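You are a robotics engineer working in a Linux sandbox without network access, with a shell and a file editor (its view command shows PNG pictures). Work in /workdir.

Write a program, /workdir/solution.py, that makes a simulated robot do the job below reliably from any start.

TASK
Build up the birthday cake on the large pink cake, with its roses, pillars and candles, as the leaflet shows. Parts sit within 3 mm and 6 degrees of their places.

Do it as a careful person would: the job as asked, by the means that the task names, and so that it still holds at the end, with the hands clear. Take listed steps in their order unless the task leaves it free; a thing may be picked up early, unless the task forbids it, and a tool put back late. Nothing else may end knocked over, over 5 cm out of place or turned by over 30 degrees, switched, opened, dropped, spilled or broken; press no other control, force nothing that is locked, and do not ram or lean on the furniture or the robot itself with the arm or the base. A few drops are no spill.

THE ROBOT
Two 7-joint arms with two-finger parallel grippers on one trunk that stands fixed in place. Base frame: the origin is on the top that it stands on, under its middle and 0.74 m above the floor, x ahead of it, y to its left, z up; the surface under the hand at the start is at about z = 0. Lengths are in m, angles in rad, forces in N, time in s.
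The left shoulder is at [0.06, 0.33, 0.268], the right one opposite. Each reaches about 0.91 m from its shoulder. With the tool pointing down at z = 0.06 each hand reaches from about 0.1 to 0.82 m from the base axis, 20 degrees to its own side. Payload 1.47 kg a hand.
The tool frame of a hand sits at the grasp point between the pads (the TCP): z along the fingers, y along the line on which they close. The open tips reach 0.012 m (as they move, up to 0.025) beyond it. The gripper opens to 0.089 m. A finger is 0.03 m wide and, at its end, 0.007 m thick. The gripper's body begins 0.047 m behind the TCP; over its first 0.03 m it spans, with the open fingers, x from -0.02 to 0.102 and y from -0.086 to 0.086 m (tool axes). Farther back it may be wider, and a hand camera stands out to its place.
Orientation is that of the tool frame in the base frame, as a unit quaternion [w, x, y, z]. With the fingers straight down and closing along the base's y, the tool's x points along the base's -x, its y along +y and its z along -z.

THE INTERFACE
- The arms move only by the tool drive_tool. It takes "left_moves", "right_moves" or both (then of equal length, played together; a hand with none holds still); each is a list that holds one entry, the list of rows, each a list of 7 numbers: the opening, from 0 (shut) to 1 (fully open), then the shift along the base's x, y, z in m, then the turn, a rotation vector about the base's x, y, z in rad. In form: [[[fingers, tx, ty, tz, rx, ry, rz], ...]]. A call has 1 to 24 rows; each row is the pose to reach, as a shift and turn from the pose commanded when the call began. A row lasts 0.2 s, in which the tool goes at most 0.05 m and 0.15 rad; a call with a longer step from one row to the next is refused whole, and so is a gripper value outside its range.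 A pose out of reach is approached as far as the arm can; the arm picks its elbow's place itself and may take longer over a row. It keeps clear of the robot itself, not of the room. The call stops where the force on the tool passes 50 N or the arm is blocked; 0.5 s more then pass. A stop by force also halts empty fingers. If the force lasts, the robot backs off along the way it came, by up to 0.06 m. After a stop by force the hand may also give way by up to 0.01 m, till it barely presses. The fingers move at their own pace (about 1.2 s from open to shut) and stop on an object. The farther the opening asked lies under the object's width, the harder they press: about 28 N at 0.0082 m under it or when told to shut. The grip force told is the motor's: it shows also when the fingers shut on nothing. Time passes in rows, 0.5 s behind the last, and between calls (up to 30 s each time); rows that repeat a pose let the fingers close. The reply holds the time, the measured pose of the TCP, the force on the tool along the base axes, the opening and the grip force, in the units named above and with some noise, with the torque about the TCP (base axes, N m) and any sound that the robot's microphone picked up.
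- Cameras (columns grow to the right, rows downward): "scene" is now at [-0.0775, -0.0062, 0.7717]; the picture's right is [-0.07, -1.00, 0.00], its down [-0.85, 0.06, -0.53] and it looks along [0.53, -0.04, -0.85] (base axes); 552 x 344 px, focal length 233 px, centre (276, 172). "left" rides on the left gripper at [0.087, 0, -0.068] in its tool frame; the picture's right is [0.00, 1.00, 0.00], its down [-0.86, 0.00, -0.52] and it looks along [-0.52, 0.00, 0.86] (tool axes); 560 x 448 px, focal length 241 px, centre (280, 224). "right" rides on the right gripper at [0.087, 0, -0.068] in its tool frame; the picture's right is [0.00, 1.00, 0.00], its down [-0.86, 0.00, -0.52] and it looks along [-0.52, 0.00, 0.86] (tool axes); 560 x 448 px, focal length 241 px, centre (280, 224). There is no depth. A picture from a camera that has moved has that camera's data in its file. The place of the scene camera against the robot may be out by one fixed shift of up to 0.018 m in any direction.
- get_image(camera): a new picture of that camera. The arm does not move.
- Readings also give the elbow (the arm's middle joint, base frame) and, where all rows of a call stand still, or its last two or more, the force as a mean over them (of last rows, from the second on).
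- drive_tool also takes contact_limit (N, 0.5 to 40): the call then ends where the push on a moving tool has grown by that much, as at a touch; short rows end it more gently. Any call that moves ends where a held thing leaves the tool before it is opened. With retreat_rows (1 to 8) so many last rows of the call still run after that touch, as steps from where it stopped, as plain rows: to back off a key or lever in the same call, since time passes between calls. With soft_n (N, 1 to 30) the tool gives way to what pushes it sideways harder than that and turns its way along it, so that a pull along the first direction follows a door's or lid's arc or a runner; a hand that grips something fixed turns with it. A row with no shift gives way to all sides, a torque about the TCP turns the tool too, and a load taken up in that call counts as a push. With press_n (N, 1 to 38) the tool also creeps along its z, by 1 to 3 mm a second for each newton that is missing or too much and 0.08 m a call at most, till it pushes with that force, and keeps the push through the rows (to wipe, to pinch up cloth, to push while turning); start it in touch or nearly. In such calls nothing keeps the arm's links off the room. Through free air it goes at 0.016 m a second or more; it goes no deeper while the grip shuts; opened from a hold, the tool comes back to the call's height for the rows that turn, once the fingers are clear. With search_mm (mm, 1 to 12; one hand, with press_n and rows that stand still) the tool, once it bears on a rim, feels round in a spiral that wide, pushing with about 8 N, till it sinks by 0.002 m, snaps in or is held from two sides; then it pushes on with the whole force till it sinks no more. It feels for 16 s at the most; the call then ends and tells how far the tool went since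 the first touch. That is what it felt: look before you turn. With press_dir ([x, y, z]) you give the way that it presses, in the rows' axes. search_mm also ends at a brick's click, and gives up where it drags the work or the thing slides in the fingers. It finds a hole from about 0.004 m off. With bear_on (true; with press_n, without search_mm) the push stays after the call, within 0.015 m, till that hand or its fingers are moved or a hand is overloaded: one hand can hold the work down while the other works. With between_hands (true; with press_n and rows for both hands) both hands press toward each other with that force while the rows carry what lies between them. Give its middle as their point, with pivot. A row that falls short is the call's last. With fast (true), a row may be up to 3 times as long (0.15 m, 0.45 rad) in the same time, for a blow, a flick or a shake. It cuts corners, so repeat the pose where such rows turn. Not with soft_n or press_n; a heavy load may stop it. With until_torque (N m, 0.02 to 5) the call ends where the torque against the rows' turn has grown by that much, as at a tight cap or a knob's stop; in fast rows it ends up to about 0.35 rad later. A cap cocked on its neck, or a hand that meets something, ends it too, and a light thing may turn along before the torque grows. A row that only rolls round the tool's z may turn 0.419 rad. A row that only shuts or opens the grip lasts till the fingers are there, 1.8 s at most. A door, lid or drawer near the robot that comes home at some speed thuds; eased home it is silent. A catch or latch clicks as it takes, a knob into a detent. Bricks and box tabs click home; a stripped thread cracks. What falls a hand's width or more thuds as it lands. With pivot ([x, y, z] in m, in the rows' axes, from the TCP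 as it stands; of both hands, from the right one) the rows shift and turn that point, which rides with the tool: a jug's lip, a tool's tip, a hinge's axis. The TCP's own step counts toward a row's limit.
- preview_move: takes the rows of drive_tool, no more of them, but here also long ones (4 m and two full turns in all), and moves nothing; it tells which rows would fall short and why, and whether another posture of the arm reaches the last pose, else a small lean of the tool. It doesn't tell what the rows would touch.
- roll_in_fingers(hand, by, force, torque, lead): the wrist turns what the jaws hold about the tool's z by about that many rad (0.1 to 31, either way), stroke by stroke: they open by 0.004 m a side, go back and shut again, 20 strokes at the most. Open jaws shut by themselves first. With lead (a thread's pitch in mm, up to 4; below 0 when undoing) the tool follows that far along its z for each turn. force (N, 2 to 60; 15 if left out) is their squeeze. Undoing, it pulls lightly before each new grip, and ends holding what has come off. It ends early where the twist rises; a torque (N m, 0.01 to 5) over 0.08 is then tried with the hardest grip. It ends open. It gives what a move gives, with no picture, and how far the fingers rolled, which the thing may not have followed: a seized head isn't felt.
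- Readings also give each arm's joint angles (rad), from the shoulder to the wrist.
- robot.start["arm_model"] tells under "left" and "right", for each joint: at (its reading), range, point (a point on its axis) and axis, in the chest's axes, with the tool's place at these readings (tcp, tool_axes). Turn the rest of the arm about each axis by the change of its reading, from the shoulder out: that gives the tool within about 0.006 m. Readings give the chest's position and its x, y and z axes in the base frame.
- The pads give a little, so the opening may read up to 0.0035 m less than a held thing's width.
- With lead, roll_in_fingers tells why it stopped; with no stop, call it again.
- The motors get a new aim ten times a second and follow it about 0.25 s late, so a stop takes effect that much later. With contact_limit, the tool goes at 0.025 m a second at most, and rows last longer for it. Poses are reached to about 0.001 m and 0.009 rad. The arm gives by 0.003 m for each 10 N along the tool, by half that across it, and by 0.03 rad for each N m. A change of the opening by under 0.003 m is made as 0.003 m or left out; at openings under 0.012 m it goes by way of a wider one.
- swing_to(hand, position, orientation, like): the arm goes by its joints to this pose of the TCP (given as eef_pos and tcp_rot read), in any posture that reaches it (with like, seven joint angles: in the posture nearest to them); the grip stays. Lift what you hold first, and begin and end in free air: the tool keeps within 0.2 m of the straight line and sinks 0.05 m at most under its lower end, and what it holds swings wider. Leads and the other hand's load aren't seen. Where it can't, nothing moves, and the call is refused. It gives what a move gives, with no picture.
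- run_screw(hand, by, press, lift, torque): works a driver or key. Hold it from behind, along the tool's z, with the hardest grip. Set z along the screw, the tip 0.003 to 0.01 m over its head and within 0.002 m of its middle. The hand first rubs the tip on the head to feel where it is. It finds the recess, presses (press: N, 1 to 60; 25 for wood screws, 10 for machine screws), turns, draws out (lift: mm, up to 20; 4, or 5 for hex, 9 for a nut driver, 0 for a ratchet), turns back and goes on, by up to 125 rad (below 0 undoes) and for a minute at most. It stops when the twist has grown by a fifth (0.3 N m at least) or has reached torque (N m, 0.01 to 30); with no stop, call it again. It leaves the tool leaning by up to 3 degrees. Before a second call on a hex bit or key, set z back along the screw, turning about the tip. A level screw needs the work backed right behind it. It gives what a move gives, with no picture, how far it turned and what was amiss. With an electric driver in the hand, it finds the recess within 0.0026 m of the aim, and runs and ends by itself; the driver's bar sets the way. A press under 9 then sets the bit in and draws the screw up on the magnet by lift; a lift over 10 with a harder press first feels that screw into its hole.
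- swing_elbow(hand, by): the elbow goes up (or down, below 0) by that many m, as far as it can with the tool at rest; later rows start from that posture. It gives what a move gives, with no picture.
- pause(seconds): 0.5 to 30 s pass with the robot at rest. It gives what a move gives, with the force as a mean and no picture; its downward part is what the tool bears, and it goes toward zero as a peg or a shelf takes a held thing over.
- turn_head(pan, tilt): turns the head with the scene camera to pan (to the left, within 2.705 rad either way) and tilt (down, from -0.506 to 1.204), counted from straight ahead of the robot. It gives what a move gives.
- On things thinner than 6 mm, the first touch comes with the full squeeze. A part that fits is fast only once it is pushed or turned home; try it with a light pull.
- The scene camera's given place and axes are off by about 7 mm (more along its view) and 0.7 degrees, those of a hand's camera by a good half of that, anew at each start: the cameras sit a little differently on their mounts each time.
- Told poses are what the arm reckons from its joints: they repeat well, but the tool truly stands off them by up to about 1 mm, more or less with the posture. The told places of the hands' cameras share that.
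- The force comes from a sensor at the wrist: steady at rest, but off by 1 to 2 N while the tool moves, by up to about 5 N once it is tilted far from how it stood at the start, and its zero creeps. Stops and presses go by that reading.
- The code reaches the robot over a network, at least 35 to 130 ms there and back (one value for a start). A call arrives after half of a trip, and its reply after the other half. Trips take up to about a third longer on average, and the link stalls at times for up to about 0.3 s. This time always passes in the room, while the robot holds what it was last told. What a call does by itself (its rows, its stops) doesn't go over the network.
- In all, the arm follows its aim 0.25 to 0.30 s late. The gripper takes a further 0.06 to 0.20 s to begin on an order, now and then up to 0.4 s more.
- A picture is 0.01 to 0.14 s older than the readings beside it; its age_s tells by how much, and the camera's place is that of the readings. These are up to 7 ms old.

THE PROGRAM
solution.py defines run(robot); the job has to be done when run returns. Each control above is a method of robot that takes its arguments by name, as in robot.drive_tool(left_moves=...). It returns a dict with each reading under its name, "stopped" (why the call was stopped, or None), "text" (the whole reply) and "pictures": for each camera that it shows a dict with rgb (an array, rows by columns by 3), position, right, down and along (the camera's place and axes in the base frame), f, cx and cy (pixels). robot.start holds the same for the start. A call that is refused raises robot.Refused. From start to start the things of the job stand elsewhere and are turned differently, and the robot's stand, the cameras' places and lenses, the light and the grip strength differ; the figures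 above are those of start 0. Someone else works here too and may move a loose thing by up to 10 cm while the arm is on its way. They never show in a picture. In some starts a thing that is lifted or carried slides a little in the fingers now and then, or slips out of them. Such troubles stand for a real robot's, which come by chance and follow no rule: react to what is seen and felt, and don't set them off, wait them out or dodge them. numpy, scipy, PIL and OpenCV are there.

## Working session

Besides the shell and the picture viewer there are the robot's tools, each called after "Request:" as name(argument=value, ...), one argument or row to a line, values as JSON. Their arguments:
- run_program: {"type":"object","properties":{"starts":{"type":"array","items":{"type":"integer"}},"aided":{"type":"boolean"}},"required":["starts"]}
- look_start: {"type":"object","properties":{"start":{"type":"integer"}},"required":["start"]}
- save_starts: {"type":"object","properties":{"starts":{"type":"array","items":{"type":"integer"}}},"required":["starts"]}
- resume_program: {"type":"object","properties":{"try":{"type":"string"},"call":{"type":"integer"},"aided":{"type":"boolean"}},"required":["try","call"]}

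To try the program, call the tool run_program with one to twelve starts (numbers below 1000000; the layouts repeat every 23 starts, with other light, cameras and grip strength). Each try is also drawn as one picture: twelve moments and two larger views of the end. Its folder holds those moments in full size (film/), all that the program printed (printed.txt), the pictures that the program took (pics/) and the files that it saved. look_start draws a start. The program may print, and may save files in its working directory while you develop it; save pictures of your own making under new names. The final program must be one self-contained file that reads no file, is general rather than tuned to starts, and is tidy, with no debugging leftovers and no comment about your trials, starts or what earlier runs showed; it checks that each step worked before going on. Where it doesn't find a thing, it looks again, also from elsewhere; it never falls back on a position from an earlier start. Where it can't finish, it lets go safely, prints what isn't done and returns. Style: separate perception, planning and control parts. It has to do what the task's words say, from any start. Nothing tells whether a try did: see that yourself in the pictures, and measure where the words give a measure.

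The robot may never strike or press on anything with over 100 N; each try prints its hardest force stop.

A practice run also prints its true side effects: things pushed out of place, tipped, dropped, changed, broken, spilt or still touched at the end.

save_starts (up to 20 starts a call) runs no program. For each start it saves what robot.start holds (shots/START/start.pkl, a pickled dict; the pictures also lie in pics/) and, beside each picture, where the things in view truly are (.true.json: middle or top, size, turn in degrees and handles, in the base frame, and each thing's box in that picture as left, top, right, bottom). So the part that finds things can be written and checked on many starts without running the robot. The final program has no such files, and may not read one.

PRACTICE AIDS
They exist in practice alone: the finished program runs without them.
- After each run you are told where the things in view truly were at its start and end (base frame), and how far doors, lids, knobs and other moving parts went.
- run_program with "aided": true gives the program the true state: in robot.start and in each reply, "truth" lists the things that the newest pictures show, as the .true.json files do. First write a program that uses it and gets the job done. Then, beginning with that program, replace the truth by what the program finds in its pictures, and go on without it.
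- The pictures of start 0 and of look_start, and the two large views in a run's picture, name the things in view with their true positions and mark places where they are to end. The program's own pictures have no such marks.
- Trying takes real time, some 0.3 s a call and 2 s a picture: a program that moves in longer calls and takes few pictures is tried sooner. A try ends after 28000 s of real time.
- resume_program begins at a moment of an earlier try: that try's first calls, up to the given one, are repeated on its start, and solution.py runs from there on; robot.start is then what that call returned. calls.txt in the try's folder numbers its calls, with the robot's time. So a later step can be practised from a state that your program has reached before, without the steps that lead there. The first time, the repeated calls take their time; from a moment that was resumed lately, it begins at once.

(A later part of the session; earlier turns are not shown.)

```bash
cd /workdir; cat src/t_job.py; cat tmp/r1.py tmp/dev.py tmp/devlog.py tmp/build.sh
```

```text
# ======================================================================================
# Control: the job
# ======================================================================================

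FAIR_COST, DETOUR_COST, PATIENCE = 8.0, 4.5, 9
TOUCH, PUSH = 3.0, 14.0


class Builder:
    """Brings the parts into their seats, one after the other."""

    def __init__(self, robot):
        self.world = World()
        self.planner = Planner(robot.start, self.world)
        self.handling = Handling(self.planner)
        self.arms = Arms(robot, self.planner)
        self.scout = Scout(self.arms)
        self.close_views, self.detours = {}, collections.Counter()
        self.held = None

    def build(self):
        if not self.scout.seats:
            self.scout.survey()
        for step in self.scout.seats:
            self.complete(step)

    def complete(self, seats):
        """Works till the seats of one step are filled, and sorts out what goes wrong on the way."""
        trouble, in_vain = None, 0
        while free := [seat for seat in seats if not seat.part]:
            if in_vain > PATIENCE:
                raise trouble or Setback(f'a {free[0].shape.name} would not go into its place')
            self.handling.whim = 0.1 * max(in_vain - 1, 0)
            try:
                if trouble:
                    self.recover(trouble)
                trouble = None
                self.advance(free)
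            except Setback as setback:
                trouble = setback
            in_vain = 0 if any(seat.part for seat in free) else in_vain + 1

    def recover(self, trouble):
        if isinstance(trouble, Lost) and trouble.shape in PARTS:
            self.scout.search(trouble.shape, trouble.spot)

    def advance(self, seats):
        """Fetches a part for one of the seats, and either seats it or lays it down where it is easier to take."""
        if self.held:
            hand, thing, hold = self.held
            put = self.insertion(seats, thing, hand, hold[None], np.zeros(1))
        else:
            thing, pick, put = self.choose(seats)
            self.take(thing, pick)
            hand = pick.hand
        if put:
            self.insert(hand, thing, min(seats, key=lambda seat: norm((put.tool @ put.hold - seat.pose)[:3, 3])), put)
        else:
            self.lay_down(hand, thing, seats)

    def choose(self, seats):
        """The part to take next, its pick, and its insertion or None. Awkward parts go first, while there is most room."""
        shapes = dict.fromkeys(seat.shape for seat in seats)
        plans, parts = [], [thing for shape in shapes for thing in self.scout.loose(shape)]
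        for thing in sorted(parts, key=lambda thing: -thing.axis[2]):
            if thing not in self.close_views:
                self.close_views[thing] = self.scout.inspect(thing)
            direct = self.handling.paired(thing, functools.partial(self.insertion, seats, thing), True)
            if direct:
                plans.append((direct[1].cost, thing, *direct))
            toll = DETOUR_COST * (1 + self.detours[thing])
            if not direct or direct[1].cost > toll + 1:
                detour = self.handling.paired(thing, functools.partial(self.laying, thing), False)
                if detour:
                    plans.append((detour[1].cost + toll, thing, detour[0], None))
            if any(plan[0] < FAIR_COST for plan in plans):
                break
        if plans:
            return min(plans, key=lambda plan: plan[0])[1:]
        if len(parts) < len(seats):
            raise Lost(next(seat.shape for seat in seats if self.scout.lacking(seat.shape)), seats[0].mouth)
        raise Setback(f'no way to take a {parts[0].name}')

    def insertion(self, seats, thing, hand, holds, costs):
        return self.handling.insertion(hand, thing, holds, costs, [seat for seat in seats if seat.shape is thing.shape])

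    def layings(self, thing, hand, holds, costs, count):
        return self.handling.layings(hand, thing, holds, costs, self.handling.free_spots(hand, self.scout.board, thing), count)

    def laying(self, thing, hand, holds, costs):
        return next(iter(self.layings(thing, hand, holds, costs, 1)), None)

    def serves(self, put, thing, seats):
        """Whether a part that this move has laid down can then be taken straight to a seat."""
        pose = put.tool @ put.hold
        floor = level_under(pose[:3, 3], self.world.platforms(pose[:3, 3], 0)[:1])
        lying = Thing(thing.shape, frame(axes_along(pose[:3, 2] * [1, 1, 0], UP), pose[:3, 3] * [1, 1, 0] + UP * (floor + thing.shape.radius)))
        self.world.add(lying)
        plan = self.handling.paired(lying, functools.partial(self.insertion, seats, lying), True)
        self.world.items.remove(lying)
        return plan is not None and plan[1].cost < FAIR_COST

    def take(self, thing, pick):
        """Closes in on the part, looks once more, pinches it and lifts it."""
        arms, hand, views, before = self.arms, pick.hand, self.close_views.pop(thing), thing.pose
        arms.grip(hand, pick.opening)
        arms.go(hand, backed(pick.tool[None], [STAND_OFF])[0, 0], pick.joints)
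        views.append(arms.picture(hand))
        self.scout.check(thing, views)
        tool = thing.pose @ inverse(before) @ pick.tool
        tool = self.handling.eased(hand, tool, pick)
        arms.slide(hand, backed(tool[None], [22 * MM])[0, 0], rests=1)
        arms.slide(hand, tool, 4 * MM, 2, contact_limit=TOUCH + 1)
        if norm(arms.pose(hand)[:3, 3] - tool[:3, 3]) > 4 * MM:
            arms.slide(hand, backed(tool[None], [STAND_OFF])[0, 0])
            raise Setback(f'the fingers met something on their way to a {thing.name}')
        width = arms.grip(hand, 0.0)
        hold = pinched(inverse(arms.pose(hand)) @ thing.pose, thing.shape)
        if width < 2.5 * MM:
            arms.grip(hand, pick.opening)
            arms.slide(hand, backed(tool[None], [STAND_OFF])[0, 0])
            raise Setback(f'the fingers missed a {thing.name}')
        self.world.items.remove(thing)
        self.note_hold(hand, thing, hold)
        arms.slide(hand, shifted(arms.pose(hand), UP * 15 * MM), 5 * MM, contact_limit=PUSH)
        arms.slide(hand, shifted(tool, UP * LIFT), 15 * MM)
        self.feel(hand, thing)

    def note_hold(self, hand, thing, hold):
        self.held = (hand, thing, hold)
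        self.arms.load[hand] = thing.shape.balls(hold)

    def forget_hold(self):
        self.arms.load[self.held[0]], self.held = np.zeros((0, 4)), None

    def feel(self, hand, thing):
        """Makes sure that the part is still between the fingers."""
        self.arms.rest()
        if self.arms.opening(hand) < 2.5 * MM:
            self.forget_hold()
            raise Lost(thing.shape, self.arms.pose(hand)[:3, 3])

    def let_go(self, put, rise):
        hand, thing, hold = self.held
        thing.place(self.arms.pose(hand) @ hold)
        self.arms.grip(hand, put.opening)
        self.forget_hold()
        self.world.add(thing)
        self.arms.slide(hand, shifted(self.arms.pose(hand), UP * 15 * MM), 5 * MM)
        self.arms.slide(hand, shifted(put.tool, UP * rise))

    def lay_down(self, hand, thing, seats):
        """Lays the held part on a free spot, if possible so that it is easy to take to one of the seats."""
        puts = self.layings(thing, hand, self.held[2][None], np.zeros(1), 10)
        if not puts:
            raise Setback(f'no place to lay down a {thing.name}')
        put = next((put for put in puts if thing.shape is PLATE or self.serves(put, thing, seats)), puts[0])
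        self.detours[thing] += 1
        self.arms.go(hand, shifted(put.tool, UP * LIFT), put.joints)
        self.feel(hand, thing)
        self.arms.slide(hand, shifted(put.tool, UP * 15 * MM))
        self.arms.slide(hand, shifted(put.tool, -UP * MM), 2 * MM, 1, contact_limit=TOUCH)
        self.let_go(put, LIFT)

    def align(self, hand, thing, seat, put):
        """Hovers over the seat and measures how the part lies in the hand; returns the move that fits that."""
        arms, entry = self.arms, seat.shape.entry
        for attempt in range(4):
            hover = shifted(put.tool, UP * (entry + HOVER - (put.tool @ put.hold - seat.pose)[2, 3]))
            if np.abs(arms.joints(hand) - put.joints[1]).max() > 0.45:
                arms.go(hand, shifted(put.tool, UP * (entry + LIFT)), put.joints)
            arms.slide(hand, hover, 12 * MM, 1)
            self.feel(hand, thing)
            thing.place(arms.pose(hand) @ self.held[2])
            views = self.scout.register(self.scout.watch(hand, thing, seat, put.joints), seat, thing.solids)
            pose, fit = fit_held(thing.shape, [view.past(self.world.solids()) for view in views], thing.pose,
                                 arms.pose(hand), self.planner.random)
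            if thing.shape is PLATE:
                thing.place(pose)
                pose, fit = turn_to_feet([view.past(self.world.solids() + thing.solids, -2.5 * MM) for view in views[1:]], pose)
            self.note_hold(hand, thing, inverse(arms.pose(hand)) @ pose)
            put = self.handling.insertion(hand, thing, self.held[2][None], np.zeros(1), [seat], pose)
            if put is None:
                return None
            change = inverse(arms.pose(hand)) @ put.tool
            if norm(rotation_vector(change[:3, :3])) < 0.09 and norm((pose - seat.pose)[:2, 3]) < 5 * MM:
                return put
        return put

    def insert(self, hand, thing, seat, put):
        """Brings the held part over its seat, feels it in and pushes it home."""
        arms, entry = self.arms, seat.shape.entry
        for attempt in range(4):
            put = self.align(hand, thing, seat, put)
            if put is None:
                break
            home = shifted(put.tool, -UP * (put.tool @ put.hold - seat.pose)[2, 3])
            arms.slide(hand, shifted(home, UP * (entry + 4 * MM)), 6 * MM, 2)
            arms.slide(hand, shifted(home, UP * (entry + 3 * MM)), 1 * MM, 2)
            if not arms.slide(hand, shifted(home, UP * (entry - min(0.35 * entry, 7 * MM))), 0.8 * MM, 1, contact_limit=TOUCH):
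                arms.press(hand, put.tool[2, 3], PUSH)
                self.let_go(put, entry + LIFT)
                return self.confirm(hand, thing, seat)
        arms.slide(hand, shifted(arms.pose(hand), UP * LIFT))
        self.lay_down(hand, thing, [seat])

    def confirm(self, hand, thing, seat):
        """Checks that the part stands in its seat, and pushes it down while it stands proud."""
        for _ in range(3):
            height = self.scout.gauge(thing, seat, hand)
            thing.place(shifted(seat.pose, UP * max(height, 0)))
            if height < 1.5 * MM:
                seat.part = thing
                return thing.place(seat.pose)
            tamp = self.handling.tamping(thing, seat)
            if tamp is None:
                break
            hand = tamp.hand
            self.arms.grip(hand, 0.0)
            self.arms.go(hand, shifted(tamp.tool, UP * LIFT), tamp.joints)
            self.arms.slide(hand, shifted(tamp.tool, UP * (height + 3 * MM)), 12 * MM, 1)
            self.arms.press(hand, tamp.tool[2, 3], PUSH)
            self.arms.slide(hand, shifted(tamp.tool, UP * LIFT))
        raise Setback(f'a {thing.name} does not go home')


class Stop(Exception): pass
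def run(robot):
    b=begin(robot)
    def guard(b,seat):
        if seat[0].shape is SMALL_CAKE: raise Stop()
    hook(Builder,'choose',before=guard)
    try: b.build()
    except Exception: log(traceback.format_exc()); print(traceback.format_exc()[-300:])
import os, traceback
KEY={'red rose':'red sugar','yellow rose':'yellow sugar','pillar':'pillar','holder':'holder','candle':'twist','plate':'separator','small cake':'small white','large cake':'large pink'}
SHAPES={s.name:s for s in (PLATE,*ROSES.values(),CANDLE,PILLAR,HOLDER,BIG_CAKE,SMALL_CAKE,FOOT,BOARD)}
G={}
def vs(shape,pose):
    T=[x for x in (G['robot'].truth or []) if KEY[shape.name] in x['name']]
    c=pose[:3,3]+pose[:3,2]*(0.039 if shape is PLATE else shape.length)/2; tilt=np.degrees(angle_between(pose[:3,2],-UP))
    if not T: return f'at {np.round(c,4)} tilt {tilt:.0f}'
    x=min(T,key=lambda x:norm(c-x['centre'])); return f'at {np.round(c,3)} err {np.round((c-x["centre"])*1000,1)} tilt {tilt:.0f}/{x.get("tilt")}'
def desc(m): return None if m is None else f'{m.hand[0]} {"E" if abs(m.hold[1,2])>.7 else "b"}{np.degrees(np.arctan2(m.hold[0,2],m.hold[2,2])):.0f} t{np.degrees(angle_between(m.tool[:3,2],-UP)):.0f} w{m.opening*1000:.0f} c{m.cost:.1f}'
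def hook(owner,name,before=None,after=None):
    f=owner[name] if isinstance(owner,dict) else getattr(owner,name)
    def g(*a,**k):
        if before: before(*a,**k)
        r=f(*a,**k)
        if after: after(r,*a,**k)
        return r
    owner.__setitem__(name,g) if isinstance(owner,dict) else setattr(owner,name,g)
class Pk(pickle.Pickler):
    def persistent_id(s,o):
        if isinstance(o,Shape): return ('shape',o.name)
        if isinstance(o,type) and o.__name__ in globals() and globals()[o.__name__] is o: return ('class',o.__name__)
        if isinstance(o,np.ndarray) and o.dtype==np.float32 and o.ndim>1 and o.size>10000: return ('none',0)
class Upk(pickle.Unpickler):
    def persistent_load(s,p): return SHAPES[p[1]] if p[0]=='shape' else globals()[p[1]] if p[0]=='class' else None
def dump(name,o):
    with open(name,'wb') as f: Pk(f).dump(o)
def save_state(b,tag):
    n=G['robot'].n; sc=b.scout
    dump(f'state{n}.pkl',dict(items=b.world.items,scout={k:v for k,v in vars(sc).items() if k not in('arms','planner','world','random')},arms={k:v for k,v in vars(b.arms).items() if k not in ('robot','planner')},held=b.held,n=n,start={k:v for k,v in G['start'].items() if k in('arm_model','chest axes','chest position')}))
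    log(f'== STATE {n} {tag} t={b.arms.reading.get("clock")} rt={time.time()-G["robot"].t0:.0f}')
def load_state(robot,path):
    d=Upk(open(path,'rb')).load(); robot.start={**robot.start,**d['start']}; b=Builder(robot); G['start']=d['start']
    b.world.items[:]=d['items']; b.world.floor=0.0; vars(b.scout).update(d['scout']); vars(b.arms).update(d['arms']); b.held=d['held']; robot.n=d['n']; return b
def pic(r,arms,hand):
    r.n=G['robot'].n; r.cast=arms.casts.get(hand); r.truth=G['robot'].truth; dump(f'view{r.n}.pkl',r)
hook(Arms,'picture',after=pic)
hook(Builder,'advance',before=lambda b,seats:save_state(b,f'{seats[0].shape.name} {len(seats)}'))
hook(Builder,'recover',before=lambda b,t:log('!! TROUBLE',type(t).__name__,t))
hook(Builder,'choose',after=lambda r,b,seat:log('* plan',r[0].name,desc(r[1]),'>',desc(r[2])))
hook(Scout,'inspect',before=lambda s,t:log('* inspect',t.name,vs(t.shape,t.pose)),after=lambda r,s,t:log('*   ->',vs(t.shape,t.pose),[v.n for v in r]))
hook(Scout,'check',after=lambda r,s,t,v:log('* check',vs(t.shape,t.pose),v[-1].n))
hook(globals(),'find_parts',after=lambda r,sh,*a:log('* found',sh.name,np.round([f for f,t in r],2)))
hook(globals(),'find_mat',after=lambda r,*a:log('* mat',round(r[1],2)))
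hook(globals(),'calibrate',after=lambda r,*a:log('* calib',round(r[2],2),vs(BIG_CAKE,r[0])))
hook(Landmarks,'offset',after=lambda r,m,v,**k:log('* offset',v.hand,v.n,np.round(r[0]*1000,1),round(r[1],2),f'd={norm(v.eye-m.focus):.2f} el={np.degrees(np.arcsin(unit(v.eye-m.focus)[2])):.0f}'))
def _held(r,sh,views,pose,tool,rnd):
    log('* held',vs(sh,r[0]),f'fit {r[1]:.2f} moved',np.round((r[0]-pose)[:3,3]*1000,1),f'{np.degrees(angle_between(r[0][:3,2],pose[:3,2])):.1f}'); dump(f'held{G["robot"].n}.pkl',dict(shape=sh,views=[(v.n,v.pose) for v in views],pose=r[0],prior=pose,items=G['b'].world.items))
hook(globals(),'fit_held',after=_held)
hook(globals(),'turn_to_feet',after=lambda r,v,p:log('* feet',round(r[1],2),np.degrees(azimuth_of(r[0][:3,0]))%90))
hook(Arms,'press',after=lambda r,*a:log('* pressed, short',round(r*1000,1)))
hook(Handling,'tamping',after=lambda r,*a:log('* TAMP',desc(r)))
hook(Builder,'confirm',after=lambda r,b,h,t,seat:log('* SEATED',t.name,vs(t.shape,seat.pose)))
hook(globals(),'height_over_seat',after=lambda r,*a:log('* height',round(r[0]*1000,1),round(r[1],2)))
def begin(robot,resume=None):
    robot=G['robot']=Spy(robot); G['start']=robot.start
    G['b']=b=load_state(robot,resume) if resume else Builder(robot)
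    return b
def _moved(r,arms,hand):
    T=G['robot'].truth or []; K=G.setdefault('known',{})
    for t in T:
        if t['name'].count('cake') and 'pillar' not in t['name'] or 'separator' in t['name'] or 'leaflet' in t['name']:
            c=np.array(t['centre'])
            if t['name'] in K and norm(c-K[t['name']])>0.0025: log('* MOVED',t['name'],K[t['name']],c,t.get('tilt'),t.get('turn'))
            if t['name'] not in K or norm(c-K[t['name']])>0.0025: K[t['name']]=c
hook(Arms,'picture',after=_moved)
hook(Builder,'serves',after=lambda r,b,put,*a:log('* serves',r,desc(put)))
import pickle, time
_LOG = open('log.txt', 'a', buffering=1)
def log(*a):
    with np.printoptions(precision=4, suppress=True, linewidth=200):
        print(*a, file=_LOG)
class Spy:
    """dev only: logs every call"""
    def __init__(s, robot):
        s.r = robot; s.start = robot.start; s.Refused = robot.Refused; s.n = 0; s.t0 = time.time(); s.truth = None; s.cpu = time.process_time()
    def __getattr__(s, name):
        f = getattr(s.r, name)
        def call(**kw):
            s.n += 1; cpu = time.process_time() - s.cpu
            try: o = f(**kw)
            except s.Refused as e:
                log(f'#{s.n}', name, 'REFUSED', e); s.n -= 1; raise
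            s.cpu = time.process_time()
            s.truth = o.get('truth', s.truth)
            hs = [h for h in HANDS if kw.get('hand') == h or h + '_moves' in kw]
            txt = f'   #{s.n} {name} rt={time.time()-s.t0:.0f} cpu={cpu:.1f} t={o.get("clock")} ' + ' '.join(f'{k}={v}' for k, v in kw.items() if k not in ('left_moves','right_moves','position','orientation','like','hand'))
            for h in hs:
                if name == 'drive_tool': txt += f' {h} n={len(kw[h+"_moves"][0])} d={np.round(np.array(kw[h+"_moves"][0][-1][1:4])*1000,1)}'
                if name == 'swing_to': txt += f' {h} err={np.round((np.array(o[h+"_eef_pos"])-kw["position"])*1000,1)} dq={np.abs(np.array(o[h+"_joint angles"])-kw["like"]).max():.2f}'
                txt += f' p={o[h+"_eef_pos"]} F={o.get(h+"_mean force",o[h+"_force"])} w={o[h+"_opening"]} q={np.round(o[h+"_joint angles"],2).tolist()}'
            if o.get('stopped'): txt += ' STOPPED ' + str(o['stopped'])
            odd = {k: v for k, v in o.items() if not k.startswith(('left_','right_','chest','head','truth','text','pictures','clock','stopped','arm_model')) and 'allow' not in k}
            if odd: txt += ' ' + str(odd)
            log(txt); return o
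        return call
#!/bin/bash
# usage: build.sh [extra files]  -> solution.py
cd /workdir; cat src/[a-x]_*.py "$@" > solution.py; python3 -m py_compile solution.py && wc -l solution.py
```

```bash
cd /workdir; cat src/m_plan.py src/n_grasp.py
```

```text
# ======================================================================================
# Planning: postures, routes and viewpoints
# ======================================================================================

JOINT_WEIGHTS = np.array([1.0, 1.0, 1.0, 1.0, 0.7, 0.7, 0.4])
ROUTE_GAP = 12 * MM


def camera_poses(mount, target, eyes, dips=(0.1, 0.4), rolls=12):
    """Tool poses (eyes, dips, rolls) that show the target from the eyes, `dip` above the picture's middle."""
    sight = axes_along(target - eyes)[:, None, None]
    spin = about(2, np.linspace(0, 2 * np.pi, rolls, endpoint=False))
    axes = sight @ spin @ about(0, -np.array(dips))[:, None]
    return frame(axes, eyes[:, None, None]) @ inverse(mount)


def strain(joints):
    """A cost for postures that lie near the wrist's limits or its singularity."""
    return (2 * np.maximum(np.abs(joints[..., [4, 6]]) - 1.9, 0).sum(-1)
            + 3 * np.maximum(0.45 - np.abs(joints[..., 5]), 0))


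class Planner:
    """Finds postures and routes that keep the arms clear of the world and of each other."""

    def __init__(self, start, world):
        self.arms = {hand: Arm(start, hand) for hand in HANDS}
        self.world = world
        self.random = np.random.default_rng(0)

    def clearance(self, hand, joints, body, rival=None, ignore=()):
        """The least gap for each posture (n, 7); `body` and `rival` are the hand's and the other arm's balls."""
        centres, radii = self.arms[hand].balls(joints, body)
        gaps = self.world.clearance(centres, radii, ignore)
        first_of_hand = len(Arm.BALL_RADII)
        own = self.apart(centres[:, first_of_hand:], radii[first_of_hand:], self.arms[hand].column)
        column = self.arms[OTHER[hand]].column
        other = self.apart(centres, radii, column if rival is None else np.vstack([column, rival]))
        return np.minimum(gaps, np.minimum(own, other))

    @staticmethod
    def apart(centres, radii, rival):
        """The least gap between each set of balls and the rival's; small balls are thinned out."""
        mine = (radii > 10 * MM) | (np.arange(len(radii)) % 3 == 0)
        rival = rival[(rival[:, 3] > 10 * MM) | (np.arange(len(rival)) % 3 == 0)]
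        centres = centres[:, mine]
        squares = norm(centres)[..., None] ** 2 - 2 * centres @ rival[:, :3].T + norm(rival[:, :3]) ** 2
        return (np.sqrt(np.maximum(squares, 0)) - radii[mine, None] - rival[:, 3]).min((1, 2))

    def occupied(self, hand, joints, body):
        """The balls (x, y, z, radius) of the arm in each of the postures, as one list."""
        centres, radii = self.arms[hand].balls(np.atleast_2d(joints), body)
        return np.c_[centres.reshape(-1, 3), np.tile(radii, len(centres))]

    def tracks(self, hand, paths):
        """For paths of poses (n, k, 4, 4): which can be followed, and with what joints (m, k, 7)."""
        joints, usable = self.arms[hand].postures(paths)
        joints, usable = np.swapaxes(joints, 1, 2), usable.all(1)
        usable &= np.abs(np.diff(joints, axis=2)).max((2, 3), initial=0) < 0.7
        return np.nonzero(usable)[0], joints[usable]

    def choose(self, hand, poses, costs, now, body, rival=None, count=4):
        """A few cheap and unlike poses that can be taken with a gap all round, as (cost, hand, pose, joints)."""
        index, joints = self.tracks(hand, poses[:, None])
        joints, found = joints[:, 0], []
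        costs = costs[index] + 0.25 * norm((joints - now) * JOINT_WEIGHTS) + strain(joints)
        costs += 1.5 * self.crowding(hand, poses[index])
        order = np.argsort(costs)[:1500]
        for batch in np.split(order, range(60, len(order), 60)) if len(order) else ():
            for i in batch[self.clearance(hand, joints[batch], body, rival) >= ROUTE_GAP + 5 * MM]:
                if all(np.abs(joints[i] - option[3]).max() > 0.5 for option in found):
                    barred = self.clearance(hand, np.linspace(now, joints[i], 8), body, rival).min() < -0.03
                    found.append((costs[i] + barred, hand, poses[index[i]], joints[i]))
            if len(found) >= count:
                break
        return sorted(found, key=lambda option: option[0])[:2 * count]

    def crowding(self, hand, tools):
        """How near the wrist comes to the other arm's shoulder, from 0 to 1."""
        wrists = tools[:, :3, 3] - 0.15 * tools[:, :3, 2]
        return ramp(norm((wrists - self.arms[OTHER[hand]].shoulder)[:, :2]), 0.5, 0.25)

    def viewpoints(self, hand, mount, points, blockers, earlier, ranges, elevations, now, body, rival):
        """Views of the points past the blockers, from another side than the earlier eyes; as `choose` gives them."""
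        target = points.mean(0)
        azimuth, elevation, span = grid(np.arange(24) * np.pi / 12, elevations, ranges).T
        ways = direction(azimuth, elevation)
        eyes = target + ways * span[:, None]
        near = [solid for solid in blockers if solid.distance(target) < max(ranges)]
        hidden = np.mean([np.min([solid.hit(point, unit(eyes - point)) for solid in near], 0) < span for point in points], 0)
        costs = 8 * hidden + 10 * (span - ranges[0]) + np.abs(elevation - elevations[0])
        for eye in earlier:
            costs += 3 * ramp(np.abs(ways @ unit(eye - target)), 0.3, 1) ** 2
        poses = camera_poses(mount, target, eyes, (0.15, 0.45))
        costs = np.broadcast_to(costs[:, None, None], poses.shape[:3])
        return self.choose(hand, poses.reshape(-1, 4, 4), costs.ravel(), now, body, rival)

    def route(self, hand, start, goal, body, rival):
        """Postures to swing through from start to goal, found on a small lazy roadmap; None if there are none."""
        arm = self.arms[hand]
        ends = self.clearance(hand, np.array([start, goal]), body, rival)
        blends = start + np.array([0, 1, 0.5, 0.25, 0.75])[:, None] * (goal - start)
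        lift, fold = grid([0.12, 0.3, 0.55], [0, 1]).T
        detours = lift[:, None] * arm.signs * (np.outer(fold, np.eye(7)[3]) - np.eye(7)[1])
        vias = (blends[:, None] + detours).reshape(-1, 7)
        spread = self.random.normal(0, 1, (4, *vias.shape)) * [0.3, 0.15, 0, 0.3, 0.45, 0.4, 0.4]
        vias = np.vstack([vias, *(vias + spread)])
        vias = np.clip(vias, arm.low + arm.LIMIT_MARGIN, arm.high - arm.LIMIT_MARGIN)
        tools = arm.forward(vias)[0]
        fit = (self.clearance(hand, vias, body, rival) > ROUTE_GAP) & (tools[:, 2, 3] < 0.62) & (tools[:, 0, 3] > 0.1)
        nodes = np.vstack([start, goal, vias[fit]])
        needs = np.r_[np.minimum(ends - 1 * MM, ROUTE_GAP), np.full(fit.sum(), ROUTE_GAP)]
        lengths = norm((nodes[:, None] - nodes) * JOINT_WEIGHTS) + 0.6
        checked = set()
        while len(checked) < 400:
            steps = shortest_path(lengths)
            if steps is None:
                break
            fresh = [edge for edge in zip(steps, steps[1:]) if edge not in checked]
            if not fresh:
                return nodes[steps[1:]]
            a, b = fresh[0]
            checked.add((a, b))
            if not self.edge_is_clear(hand, nodes[a], nodes[b], needs[a], needs[b], body, rival):
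                lengths[a, b] = lengths[b, a] = np.inf
        return None

    def edge_is_clear(self, hand, a, b, need_a, need_b, body, rival):
        """Whether the straight way between two postures keeps its gap; near the ends theirs will do."""
        sweep = np.abs(b - a) @ [0.6, 0.6, 0.4, 0.5, 0.25, 0.25, 0.11]
        share = np.linspace(0, 1, 3 + int(sweep / 0.02))
        need = np.minimum(ROUTE_GAP, np.minimum(need_a + 0.05 * sweep * share, need_b + 0.05 * sweep * (1 - share)))
        return all((self.clearance(hand, a + share[some, None] * (b - a), body, rival) >= need[some]).all()
                   for some in (np.s_[1::5], np.s_[:]))

    def is_direct(self, hand, a, b):
        """Whether the tool keeps as near the straight line between two postures as one swing has to."""
        tools = self.arms[hand].forward(np.linspace(a, b, 12))[0][:, :3, 3]
        stray = norm(tools - np.linspace(tools[0], tools[-1], 12)).max()
        return stray < 0.15 and tools[:, 2].min() > min(tools[0, 2], tools[-1, 2]) - 0.035


class Coverage:
    """Picks views, one after the other, that show a patch of the table from several sides."""

    def __init__(self, planner, mounts, points, heights, blockers=()):
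        self.planner, self.points, self.blockers = planner, points, blockers
        self.seen = []
        self.options = {}
        middle = points.mean(0)
        for hand in HANDS:
            targets = points[planner.random.integers(len(points), size=110)]
            eyes = targets + planner.random.normal(0, 0.07, targets.shape)
            eyes[:, 2] = planner.random.uniform(*heights, len(eyes))
            poses = np.concatenate([camera_poses(mounts[hand], target + (middle - target) * 0.15, eye[None], [0.3], 10)
                                    for target, eye in zip(targets, eyes)]).reshape(-1, 4, 4)
            places = poses[:, :3, 3]
            roomy = (places[:, 0] > 0.15) & (norm((places - planner.arms[OTHER[hand]].shoulder)[:, :2]) > 0.32)
            poses = poses[roomy & planner.arms[hand].postures(poses)[1].any(-1)]
            self.options[hand] = poses, *self.sight(poses @ mounts[hand])

    def sight(self, cameras):
        """How well each camera shows each point past the fingers, and along which ray."""
        rays = self.points - cameras[:, None, :3, 3]
        local, distance, rays = rays @ cameras[:, :3, :3], norm(rays), unit(rays)
        across, down = np.moveaxis(local[..., :2] / np.maximum(local[..., 2:], 1e-3), -1, 0)
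        shown = (down > -0.82) & (((np.abs(across) < 1.05) & (down < 0.14)) | ((np.abs(across) < 0.28) & (down < 0.6)))
        for solid in self.blockers:
            shown &= np.array([solid.hit(camera[:3, 3], ray) for camera, ray in zip(cameras, rays)]) > distance
        return shown * np.minimum(0.38 / distance, 1) ** 2 * ramp(-rays[..., 2], 0.4, 0.7), rays

    def note(self, camera):
        self.seen.append([x[0] for x in self.sight(camera[None])])

    def next_views(self, hand, now, body):
        """The best views for this hand, as Planner.choose gives them."""
        poses, gain, rays = self.options[hand]
        for earlier, earlier_rays in self.seen:
            alike = ramp(np.einsum('nmi,mi->nm', rays, earlier_rays), 0.85, 0.98)
            gain = gain * (1 - np.sqrt(earlier) * (0.45 + 0.5 * alike))
        far = np.maximum(norm(poses[:, :3, 3] - self.planner.arms[OTHER[hand]].shoulder), 0.1)
        near = norm(poses[:, :3, 3] - self.planner.arms[hand].shoulder)
        return self.planner.choose(hand, poses, near / far * 0.5 - 5 * np.log(gain.mean(1) + 1e-4), now, body)


def shortest_path(lengths):
    """The nodes of the shortest way from node 0 to node 1, or None."""
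    cost, before = lengths[0].copy(), np.zeros(len(lengths), int)
    for _ in range(3):
        through = cost[:, None] + lengths
        better = through.min(0) < cost
        before[better], cost[better] = through.argmin(0)[better], through.min(0)[better]
    steps = [1]
    while steps[-1] != 0:
        steps.append(int(before[steps[-1]]))
    return steps[::-1] if np.isfinite(cost[1]) else None


# ======================================================================================
# Planning: taking parts and putting them down
# ======================================================================================

LEAST_GAP = 1.3 * MM
STAND_OFF, LIFT, HOVER = 55 * MM, 45 * MM, 20 * MM
Move = collections.namedtuple('Move', 'cost hand hold opening tool joints')
Move.__doc__ = """A hand's pose at a part, the part's pose in the hand, and the postures from there back to free air."""


def spins(count):
    return frame(about(2, np.linspace(0, 2 * np.pi, count, endpoint=False)))


def backed(tools, distances):
    """The tool poses (n, 4, 4), drawn back along the fingers by each of the distances."""
    return tools[:, None] @ frame(origin=-np.outer(distances, UP))


def raised(poses, heights):
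    return shifted(poses[:, None], np.outer(heights, UP))


@functools.cache
def holds_of(shape):
    """Ways to pinch a shape: its poses in the tool frame, the widths between the pads, and their costs."""
    pitch, depth, across, inset = grid(np.radians(np.arange(-170, 181, 10)), shape.grips,
                                       np.array([-9, 0, 9]) * MM, np.array([4.5, 8, 13]) * MM).T
    widths = np.round(2 * shape.radius_at(depth), 4)
    tips, axes = finger_reach(widths), about(1, pitch)
    holds = frame(axes, np.c_[across, 0 * across, tips - inset] - axes[..., 2] * depth[:, None])
    levels = np.linspace(0, shape.length, 73)
    line = transform(holds, np.outer(levels, UP))
    within = np.minimum(PAD_HALF_WIDTH - np.abs(line[..., 0]), tips[:, None] - line[..., 2])
    excess = 2 * shape.radius_at(levels) - widths[:, None]
    bearing = np.where(np.abs(excess) < 1.2 * MM, np.clip(within, 0, 7 * MM), 0)
    costs = 0.6 * ramp(bearing.max(1), 7 * MM, 4 * MM) + 0.4 * ramp(bearing.sum(1) * levels[1], 6e-5, 1e-5)
    costs += 0.6 * ramp(widths, 0.6 * shape.radius_at(shape.grips[0]) * 2, 0)
    usable = ~((within > -3 * MM) & (excess > 1.5 * MM)).any(1) & (line[..., 2].min(1) > -28 * MM)
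    return holds[usable], widths[usable], costs[usable]


def endwise_holds(shape):
    """The same for holds with one pad on either end, which serve to fetch a part out of a corner."""
    across, inset = grid(np.array([-10, -5, 0, 5, 10]) * MM, np.array([5, 8]) * MM).T
    origins = np.c_[across, np.full(len(inset), shape.length / 2), finger_reach(shape.length) - inset]
    return frame(about(0, np.pi / 2), origins), np.full(len(inset), shape.length), 1.5 + ramp(np.abs(across), 0, 15 * MM)


def pinched(hold, shape):
    """The hold that results when the pads shut on a part: it comes to lie midway between them."""
    endwise = abs(hold[1, 2]) > 0.7
    axis = unit(hold[:3, 2] * ([0, 1, 0] if endwise else [1, 0, 1]))
    depth = shape.length / 2 if endwise else np.clip((UP * finger_reach(0.02) - hold[:3, 3]) @ hold[:3, 2], 0, shape.length)
    axes = axes_along(axis, UP if endwise else np.cross([0, 1, 0], axis))
    return frame(axes, (hold[:3, 3] + hold[:3, 2] * depth) * [1, 0, 1] - axis * depth)


def release_opening(shape, holds):
    """How far the fingers open to leave a part in each of the holds."""
    endwise = np.abs(holds[..., 1, 2]) > 0.7
    return np.where(endwise, shape.length, 2 * shape.radius_at(shape.grips).max()) + 9 * MM


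class Handling:
    """Chooses how to take a part so that it can also be put where it has to go.

    `whim` blurs the costs, so that a way that has failed is not chosen over and over.
    """

    def __init__(self, planner):
        self.planner, self.world, self.whim = planner, planner.world, 0.0

    def rate(self, hand, paths, openings, ignore):
        """Which paths (n, k, 4, 4) the hand can follow: indices, joints (m, k, 7), and costs for want of room.

        A path's first pose is its tightest.
        """
        index, gaps = np.arange(len(paths)), np.full(len(paths), World.ROOM)
        for step in range(paths.shape[1]):
            for opening in np.unique(openings[index]):
                rows, body = index[openings[index] == opening], hand_balls(opening)
                room = self.world.clearance(transform(paths[rows, step], body[:, :3]), body[:, 3], ignore)
                gaps[rows] = np.minimum(gaps[rows], room)
            index = index[gaps[index] >= LEAST_GAP]
        kept, joints = self.planner.tracks(hand, paths[index])
        index = index[kept]
        if len(index):
            room = self.planner.clearance(hand, joints[:, 0], hand_balls(WIDEST)[-40:], None, ignore)
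            index, joints = index[room > 4 * MM], joints[room > 4 * MM]
        tightness = 2 * ramp(gaps[index], 4 * MM, LEAST_GAP) + 0.8 * ramp(gaps[index], 10 * MM, 3 * MM)
        return index, joints, tightness + strain(joints).max(1, initial=0)

    def cheapest(self, hand, holds, kinds, paths, openings, costs, count, ignore=()):
        """Up to `count` moves of different kinds, cheapest first; each path comes with its hold, kind, opening and cost."""
        tools = paths[:, 0]
        costs = costs + 0.5 * (1 + tools[:, 2, 2]) + 1.5 * self.planner.crowding(hand, tools)
        costs += self.planner.random.normal(0, self.whim, len(costs))
        lowest = transform(tools, hand_balls(openings.min())[::12, :3])[..., 2].min(1)
        order = np.flatnonzero((tools[:, 2, 2] < 0.1) & (lowest > 0))
        order, best = order[np.argsort(costs[order])], {}
        for batch in np.split(order, range(300, len(order), 300)) if len(order) else ():
            if len(best) >= count and costs[batch[0]] + 0.5 > sorted(move.cost for move in best.values())[count - 1]:
                break
            batch = batch[self.planner.arms[hand].postures(tools[batch])[1].any(-1)]
            for i, joints, extra in zip(*self.rate(hand, paths[batch], openings[batch], ignore)):
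                i = batch[i]
                if kinds[i] not in best or costs[i] + extra < best[kinds[i]].cost:
                    best[kinds[i]] = Move(costs[i] + extra, hand, holds[i], openings[i], tools[i], joints)
        return sorted(best.values(), key=lambda move: move.cost)[:count]

    def picks(self, hand, thing, holds, widths, costs, count):
        """The cheapest moves that take the thing in one of the holds."""
        number, spin, slack = grid(range(len(holds)), range(24), [0, 1]).T
        tools = thing.pose @ spins(24)[spin] @ inverse(holds)[number]
        paths = np.concatenate([backed(tools, [0, 12 * MM, 28 * MM]), raised(tools, [LIFT]), backed(tools, [STAND_OFF])], 1)
        openings = np.minimum(widths[number] + np.array([6.5, 15])[slack] * MM, WIDEST)
        return self.cheapest(hand, holds[number], number, paths, openings, costs[number] + 0.4 * (1 - slack), count)

    def eased(self, hand, tool, pick):
        """The pose for a pick after a last look: the given one, or one as near to it as there is room for."""
        turned = frame(pick.tool[:3, :3], tool[:3, 3] + (tool - pick.tool)[:3, 2] * finger_reach(pick.opening))
        tools = np.vstack([[tool, turned], raised(turned[None], [0.7 * MM, 1.5 * MM])[0], [pick.tool]])
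        index = self.rate(hand, backed(tools, [0, 12 * MM]), np.full(len(tools), pick.opening), ())[0]
        return tools[index.min()] if len(index) else turned

    def puts(self, hand, thing, holds, hold_costs, goals, costs, rise, count=1):
        """The cheapest moves that bring the thing down to different goals in one of the holds."""
        number, goal = grid(range(len(holds)), range(len(goals))).T
        paths = raised(goals[goal] @ inverse(holds)[number], [0, rise / 3, rise])
        openings = release_opening(thing.shape, holds)[number]
        return self.cheapest(hand, holds[number], goal, paths, openings, hold_costs[number] + costs[goal], count, [thing])

    def insertion(self, hand, thing, holds, hold_costs, seats, now=None):
        """A move into one of the seats, or None: all the way if there is room for the fingers, else far enough to stand.

        Seats far from the robot are favoured, as the near ones would bar the way to them. If the
        thing's pose is given as `now`, it is turned about its axis as little as may be.
        """
        entry, poses = thing.shape.entry, np.array([seat.pose for seat in seats])
        if now is not None and thing.shape is not PLATE:
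            poses = frame(axes_along(-UP, now[:3, 0]), poses[:, :3, 3])
        goals = (poses[:, None] @ spins(4 if thing.shape is PLATE else 24)).reshape(-1, 4, 4)
        costs = 20 * thing.shape.length * ramp(goals[:, 0, 3] - poses[:, 0, 3].max(), 0, -0.06)
        if now is not None:
            costs += 1.5 * np.sqrt(angle_between(goals[:, :3, 0], now[:3, 0] * [1, 1, 0]))
        shorts = np.array([0, entry - 11 * MM] if entry > 15 * MM else [0])
        costs = np.add.outer(costs, 0.9 * (shorts > 0)).ravel()
        goals = raised(goals, shorts).reshape(-1, 4, 4)
        return next(iter(self.puts(hand, thing, holds, hold_costs, goals, costs, entry + LIFT)), None)

    def tamping(self, thing, seat):
        """A move that sets the shut fingers of either hand on top of a part in its seat, or None."""
        holds = frame(about(1, np.radians([0, 20, -20])), UP * finger_reach(0))
        number, spin = grid(range(len(holds)), range(24)).T
        paths = raised((seat.pose @ spins(24))[spin] @ inverse(holds)[number], [0, LIFT / 3, LIFT])
        moves = [move for hand in HANDS
                 for move in self.cheapest(hand, holds[number], number, paths, np.zeros(len(paths)), 2.0 * (number > 0), 1, [thing])]
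        return min(moves, key=lambda move: move.cost, default=None)

    def layings(self, hand, thing, holds, hold_costs, spots, count):
        """Moves that leave the thing at one of the spots: lying if the hold allows that, the plate on its feet."""
        shape = thing.shape
        slopes = [-np.pi / 2] if shape is PLATE else [0, 0.45, -0.45, -0.9, -1.4]
        spot, heading, slope, roll = grid(range(len(spots)), np.arange(8) * np.pi / 4, slopes, np.arange(4) * np.pi / 2).T
        places = spots[spot.astype(int)]
        axes = direction(azimuth_of(places - self.planner.arms[hand].shoulder) + heading, slope)
        lowest = (np.outer(np.sin(slope), shape.depths) - np.outer(np.cos(slope), shape.radii)).min(1) - shape.feet
        tops = places - axes * [1, 1, 0] * shape.length / 2 + np.outer(1.5 * MM - lowest, UP)
        goals = frame(axes_along(axes, direction(heading, 1.5)) @ about(2, roll), tops)
        return self.puts(hand, thing, holds, hold_costs, goals, 2 * np.abs(slope) + 0.03 * spot, LIFT, count)

    def free_spots(self, hand, board, thing, count=8):
        """Roomy places on the mat or just beside it that suit the hand, best first."""
        spots = transform(board, grid(np.arange(-0.38, 0.39, 0.02), np.arange(-0.22, 0.11, 0.02), [0]))
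        mat = self.world.platforms(board[:3, 3], 0)[0]
        level = np.stack([level_under(spots + 0.04 * way, [mat]) for way in circle(8)])
        spots = (spots * [1, 1, 0] + level[0, :, None] * UP)[np.ptp(level, axis=0) == 0]
        room = np.min([solid.distance(spots + 0.02 * UP) for solid in self.world.solids([thing]) if solid is not mat], 0)
        span = norm((spots - self.planner.arms[hand].shoulder)[:, :2])
        room -= max(thing.shape.radius - 0.015, 0)
        costs = ramp(room, 0.09, 0.04) + 3 * np.abs(span - 0.48) + 10 * (room < 0.045)
        chosen = []
        while len(chosen) < count:
            chosen.append(spots[costs.argmin()])
            costs = costs + 2 * ramp(norm(spots - chosen[-1]), 0.06, 0)
        return np.array(chosen)

    def paired(self, thing, onward, inserting):
        """The cheapest pick, by either hand, and the put that `onward(hand, holds, costs)` finds for it; or None."""
        holds, widths, costs = holds_of(thing.shape)
        if not inserting:
            holds, widths, costs = map(np.concatenate, zip(holds_of(thing.shape), endwise_holds(thing.shape)))
        pitches = angle_between(holds[:, :3, 2], UP)
        apt = pitches < (1.65 if inserting else np.inf)
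        costs = costs + 0.5 * (pitches if inserting else np.abs(pitches - np.pi / 2))
        for count in (25, len(holds)):
            pairs = []
            for hand in HANDS:
                picks = self.picks(hand, thing, holds[apt], widths[apt], costs[apt], count)
                put = picks and onward(hand, np.array([pick.hold for pick in picks]), np.array([pick.cost for pick in picks]))
                pairs += [(pick, put) for pick in picks if put and (pick.hold == put.hold).all()]
            if pairs:
                return min(pairs, key=lambda pair: pair[1].cost)
        return None
```

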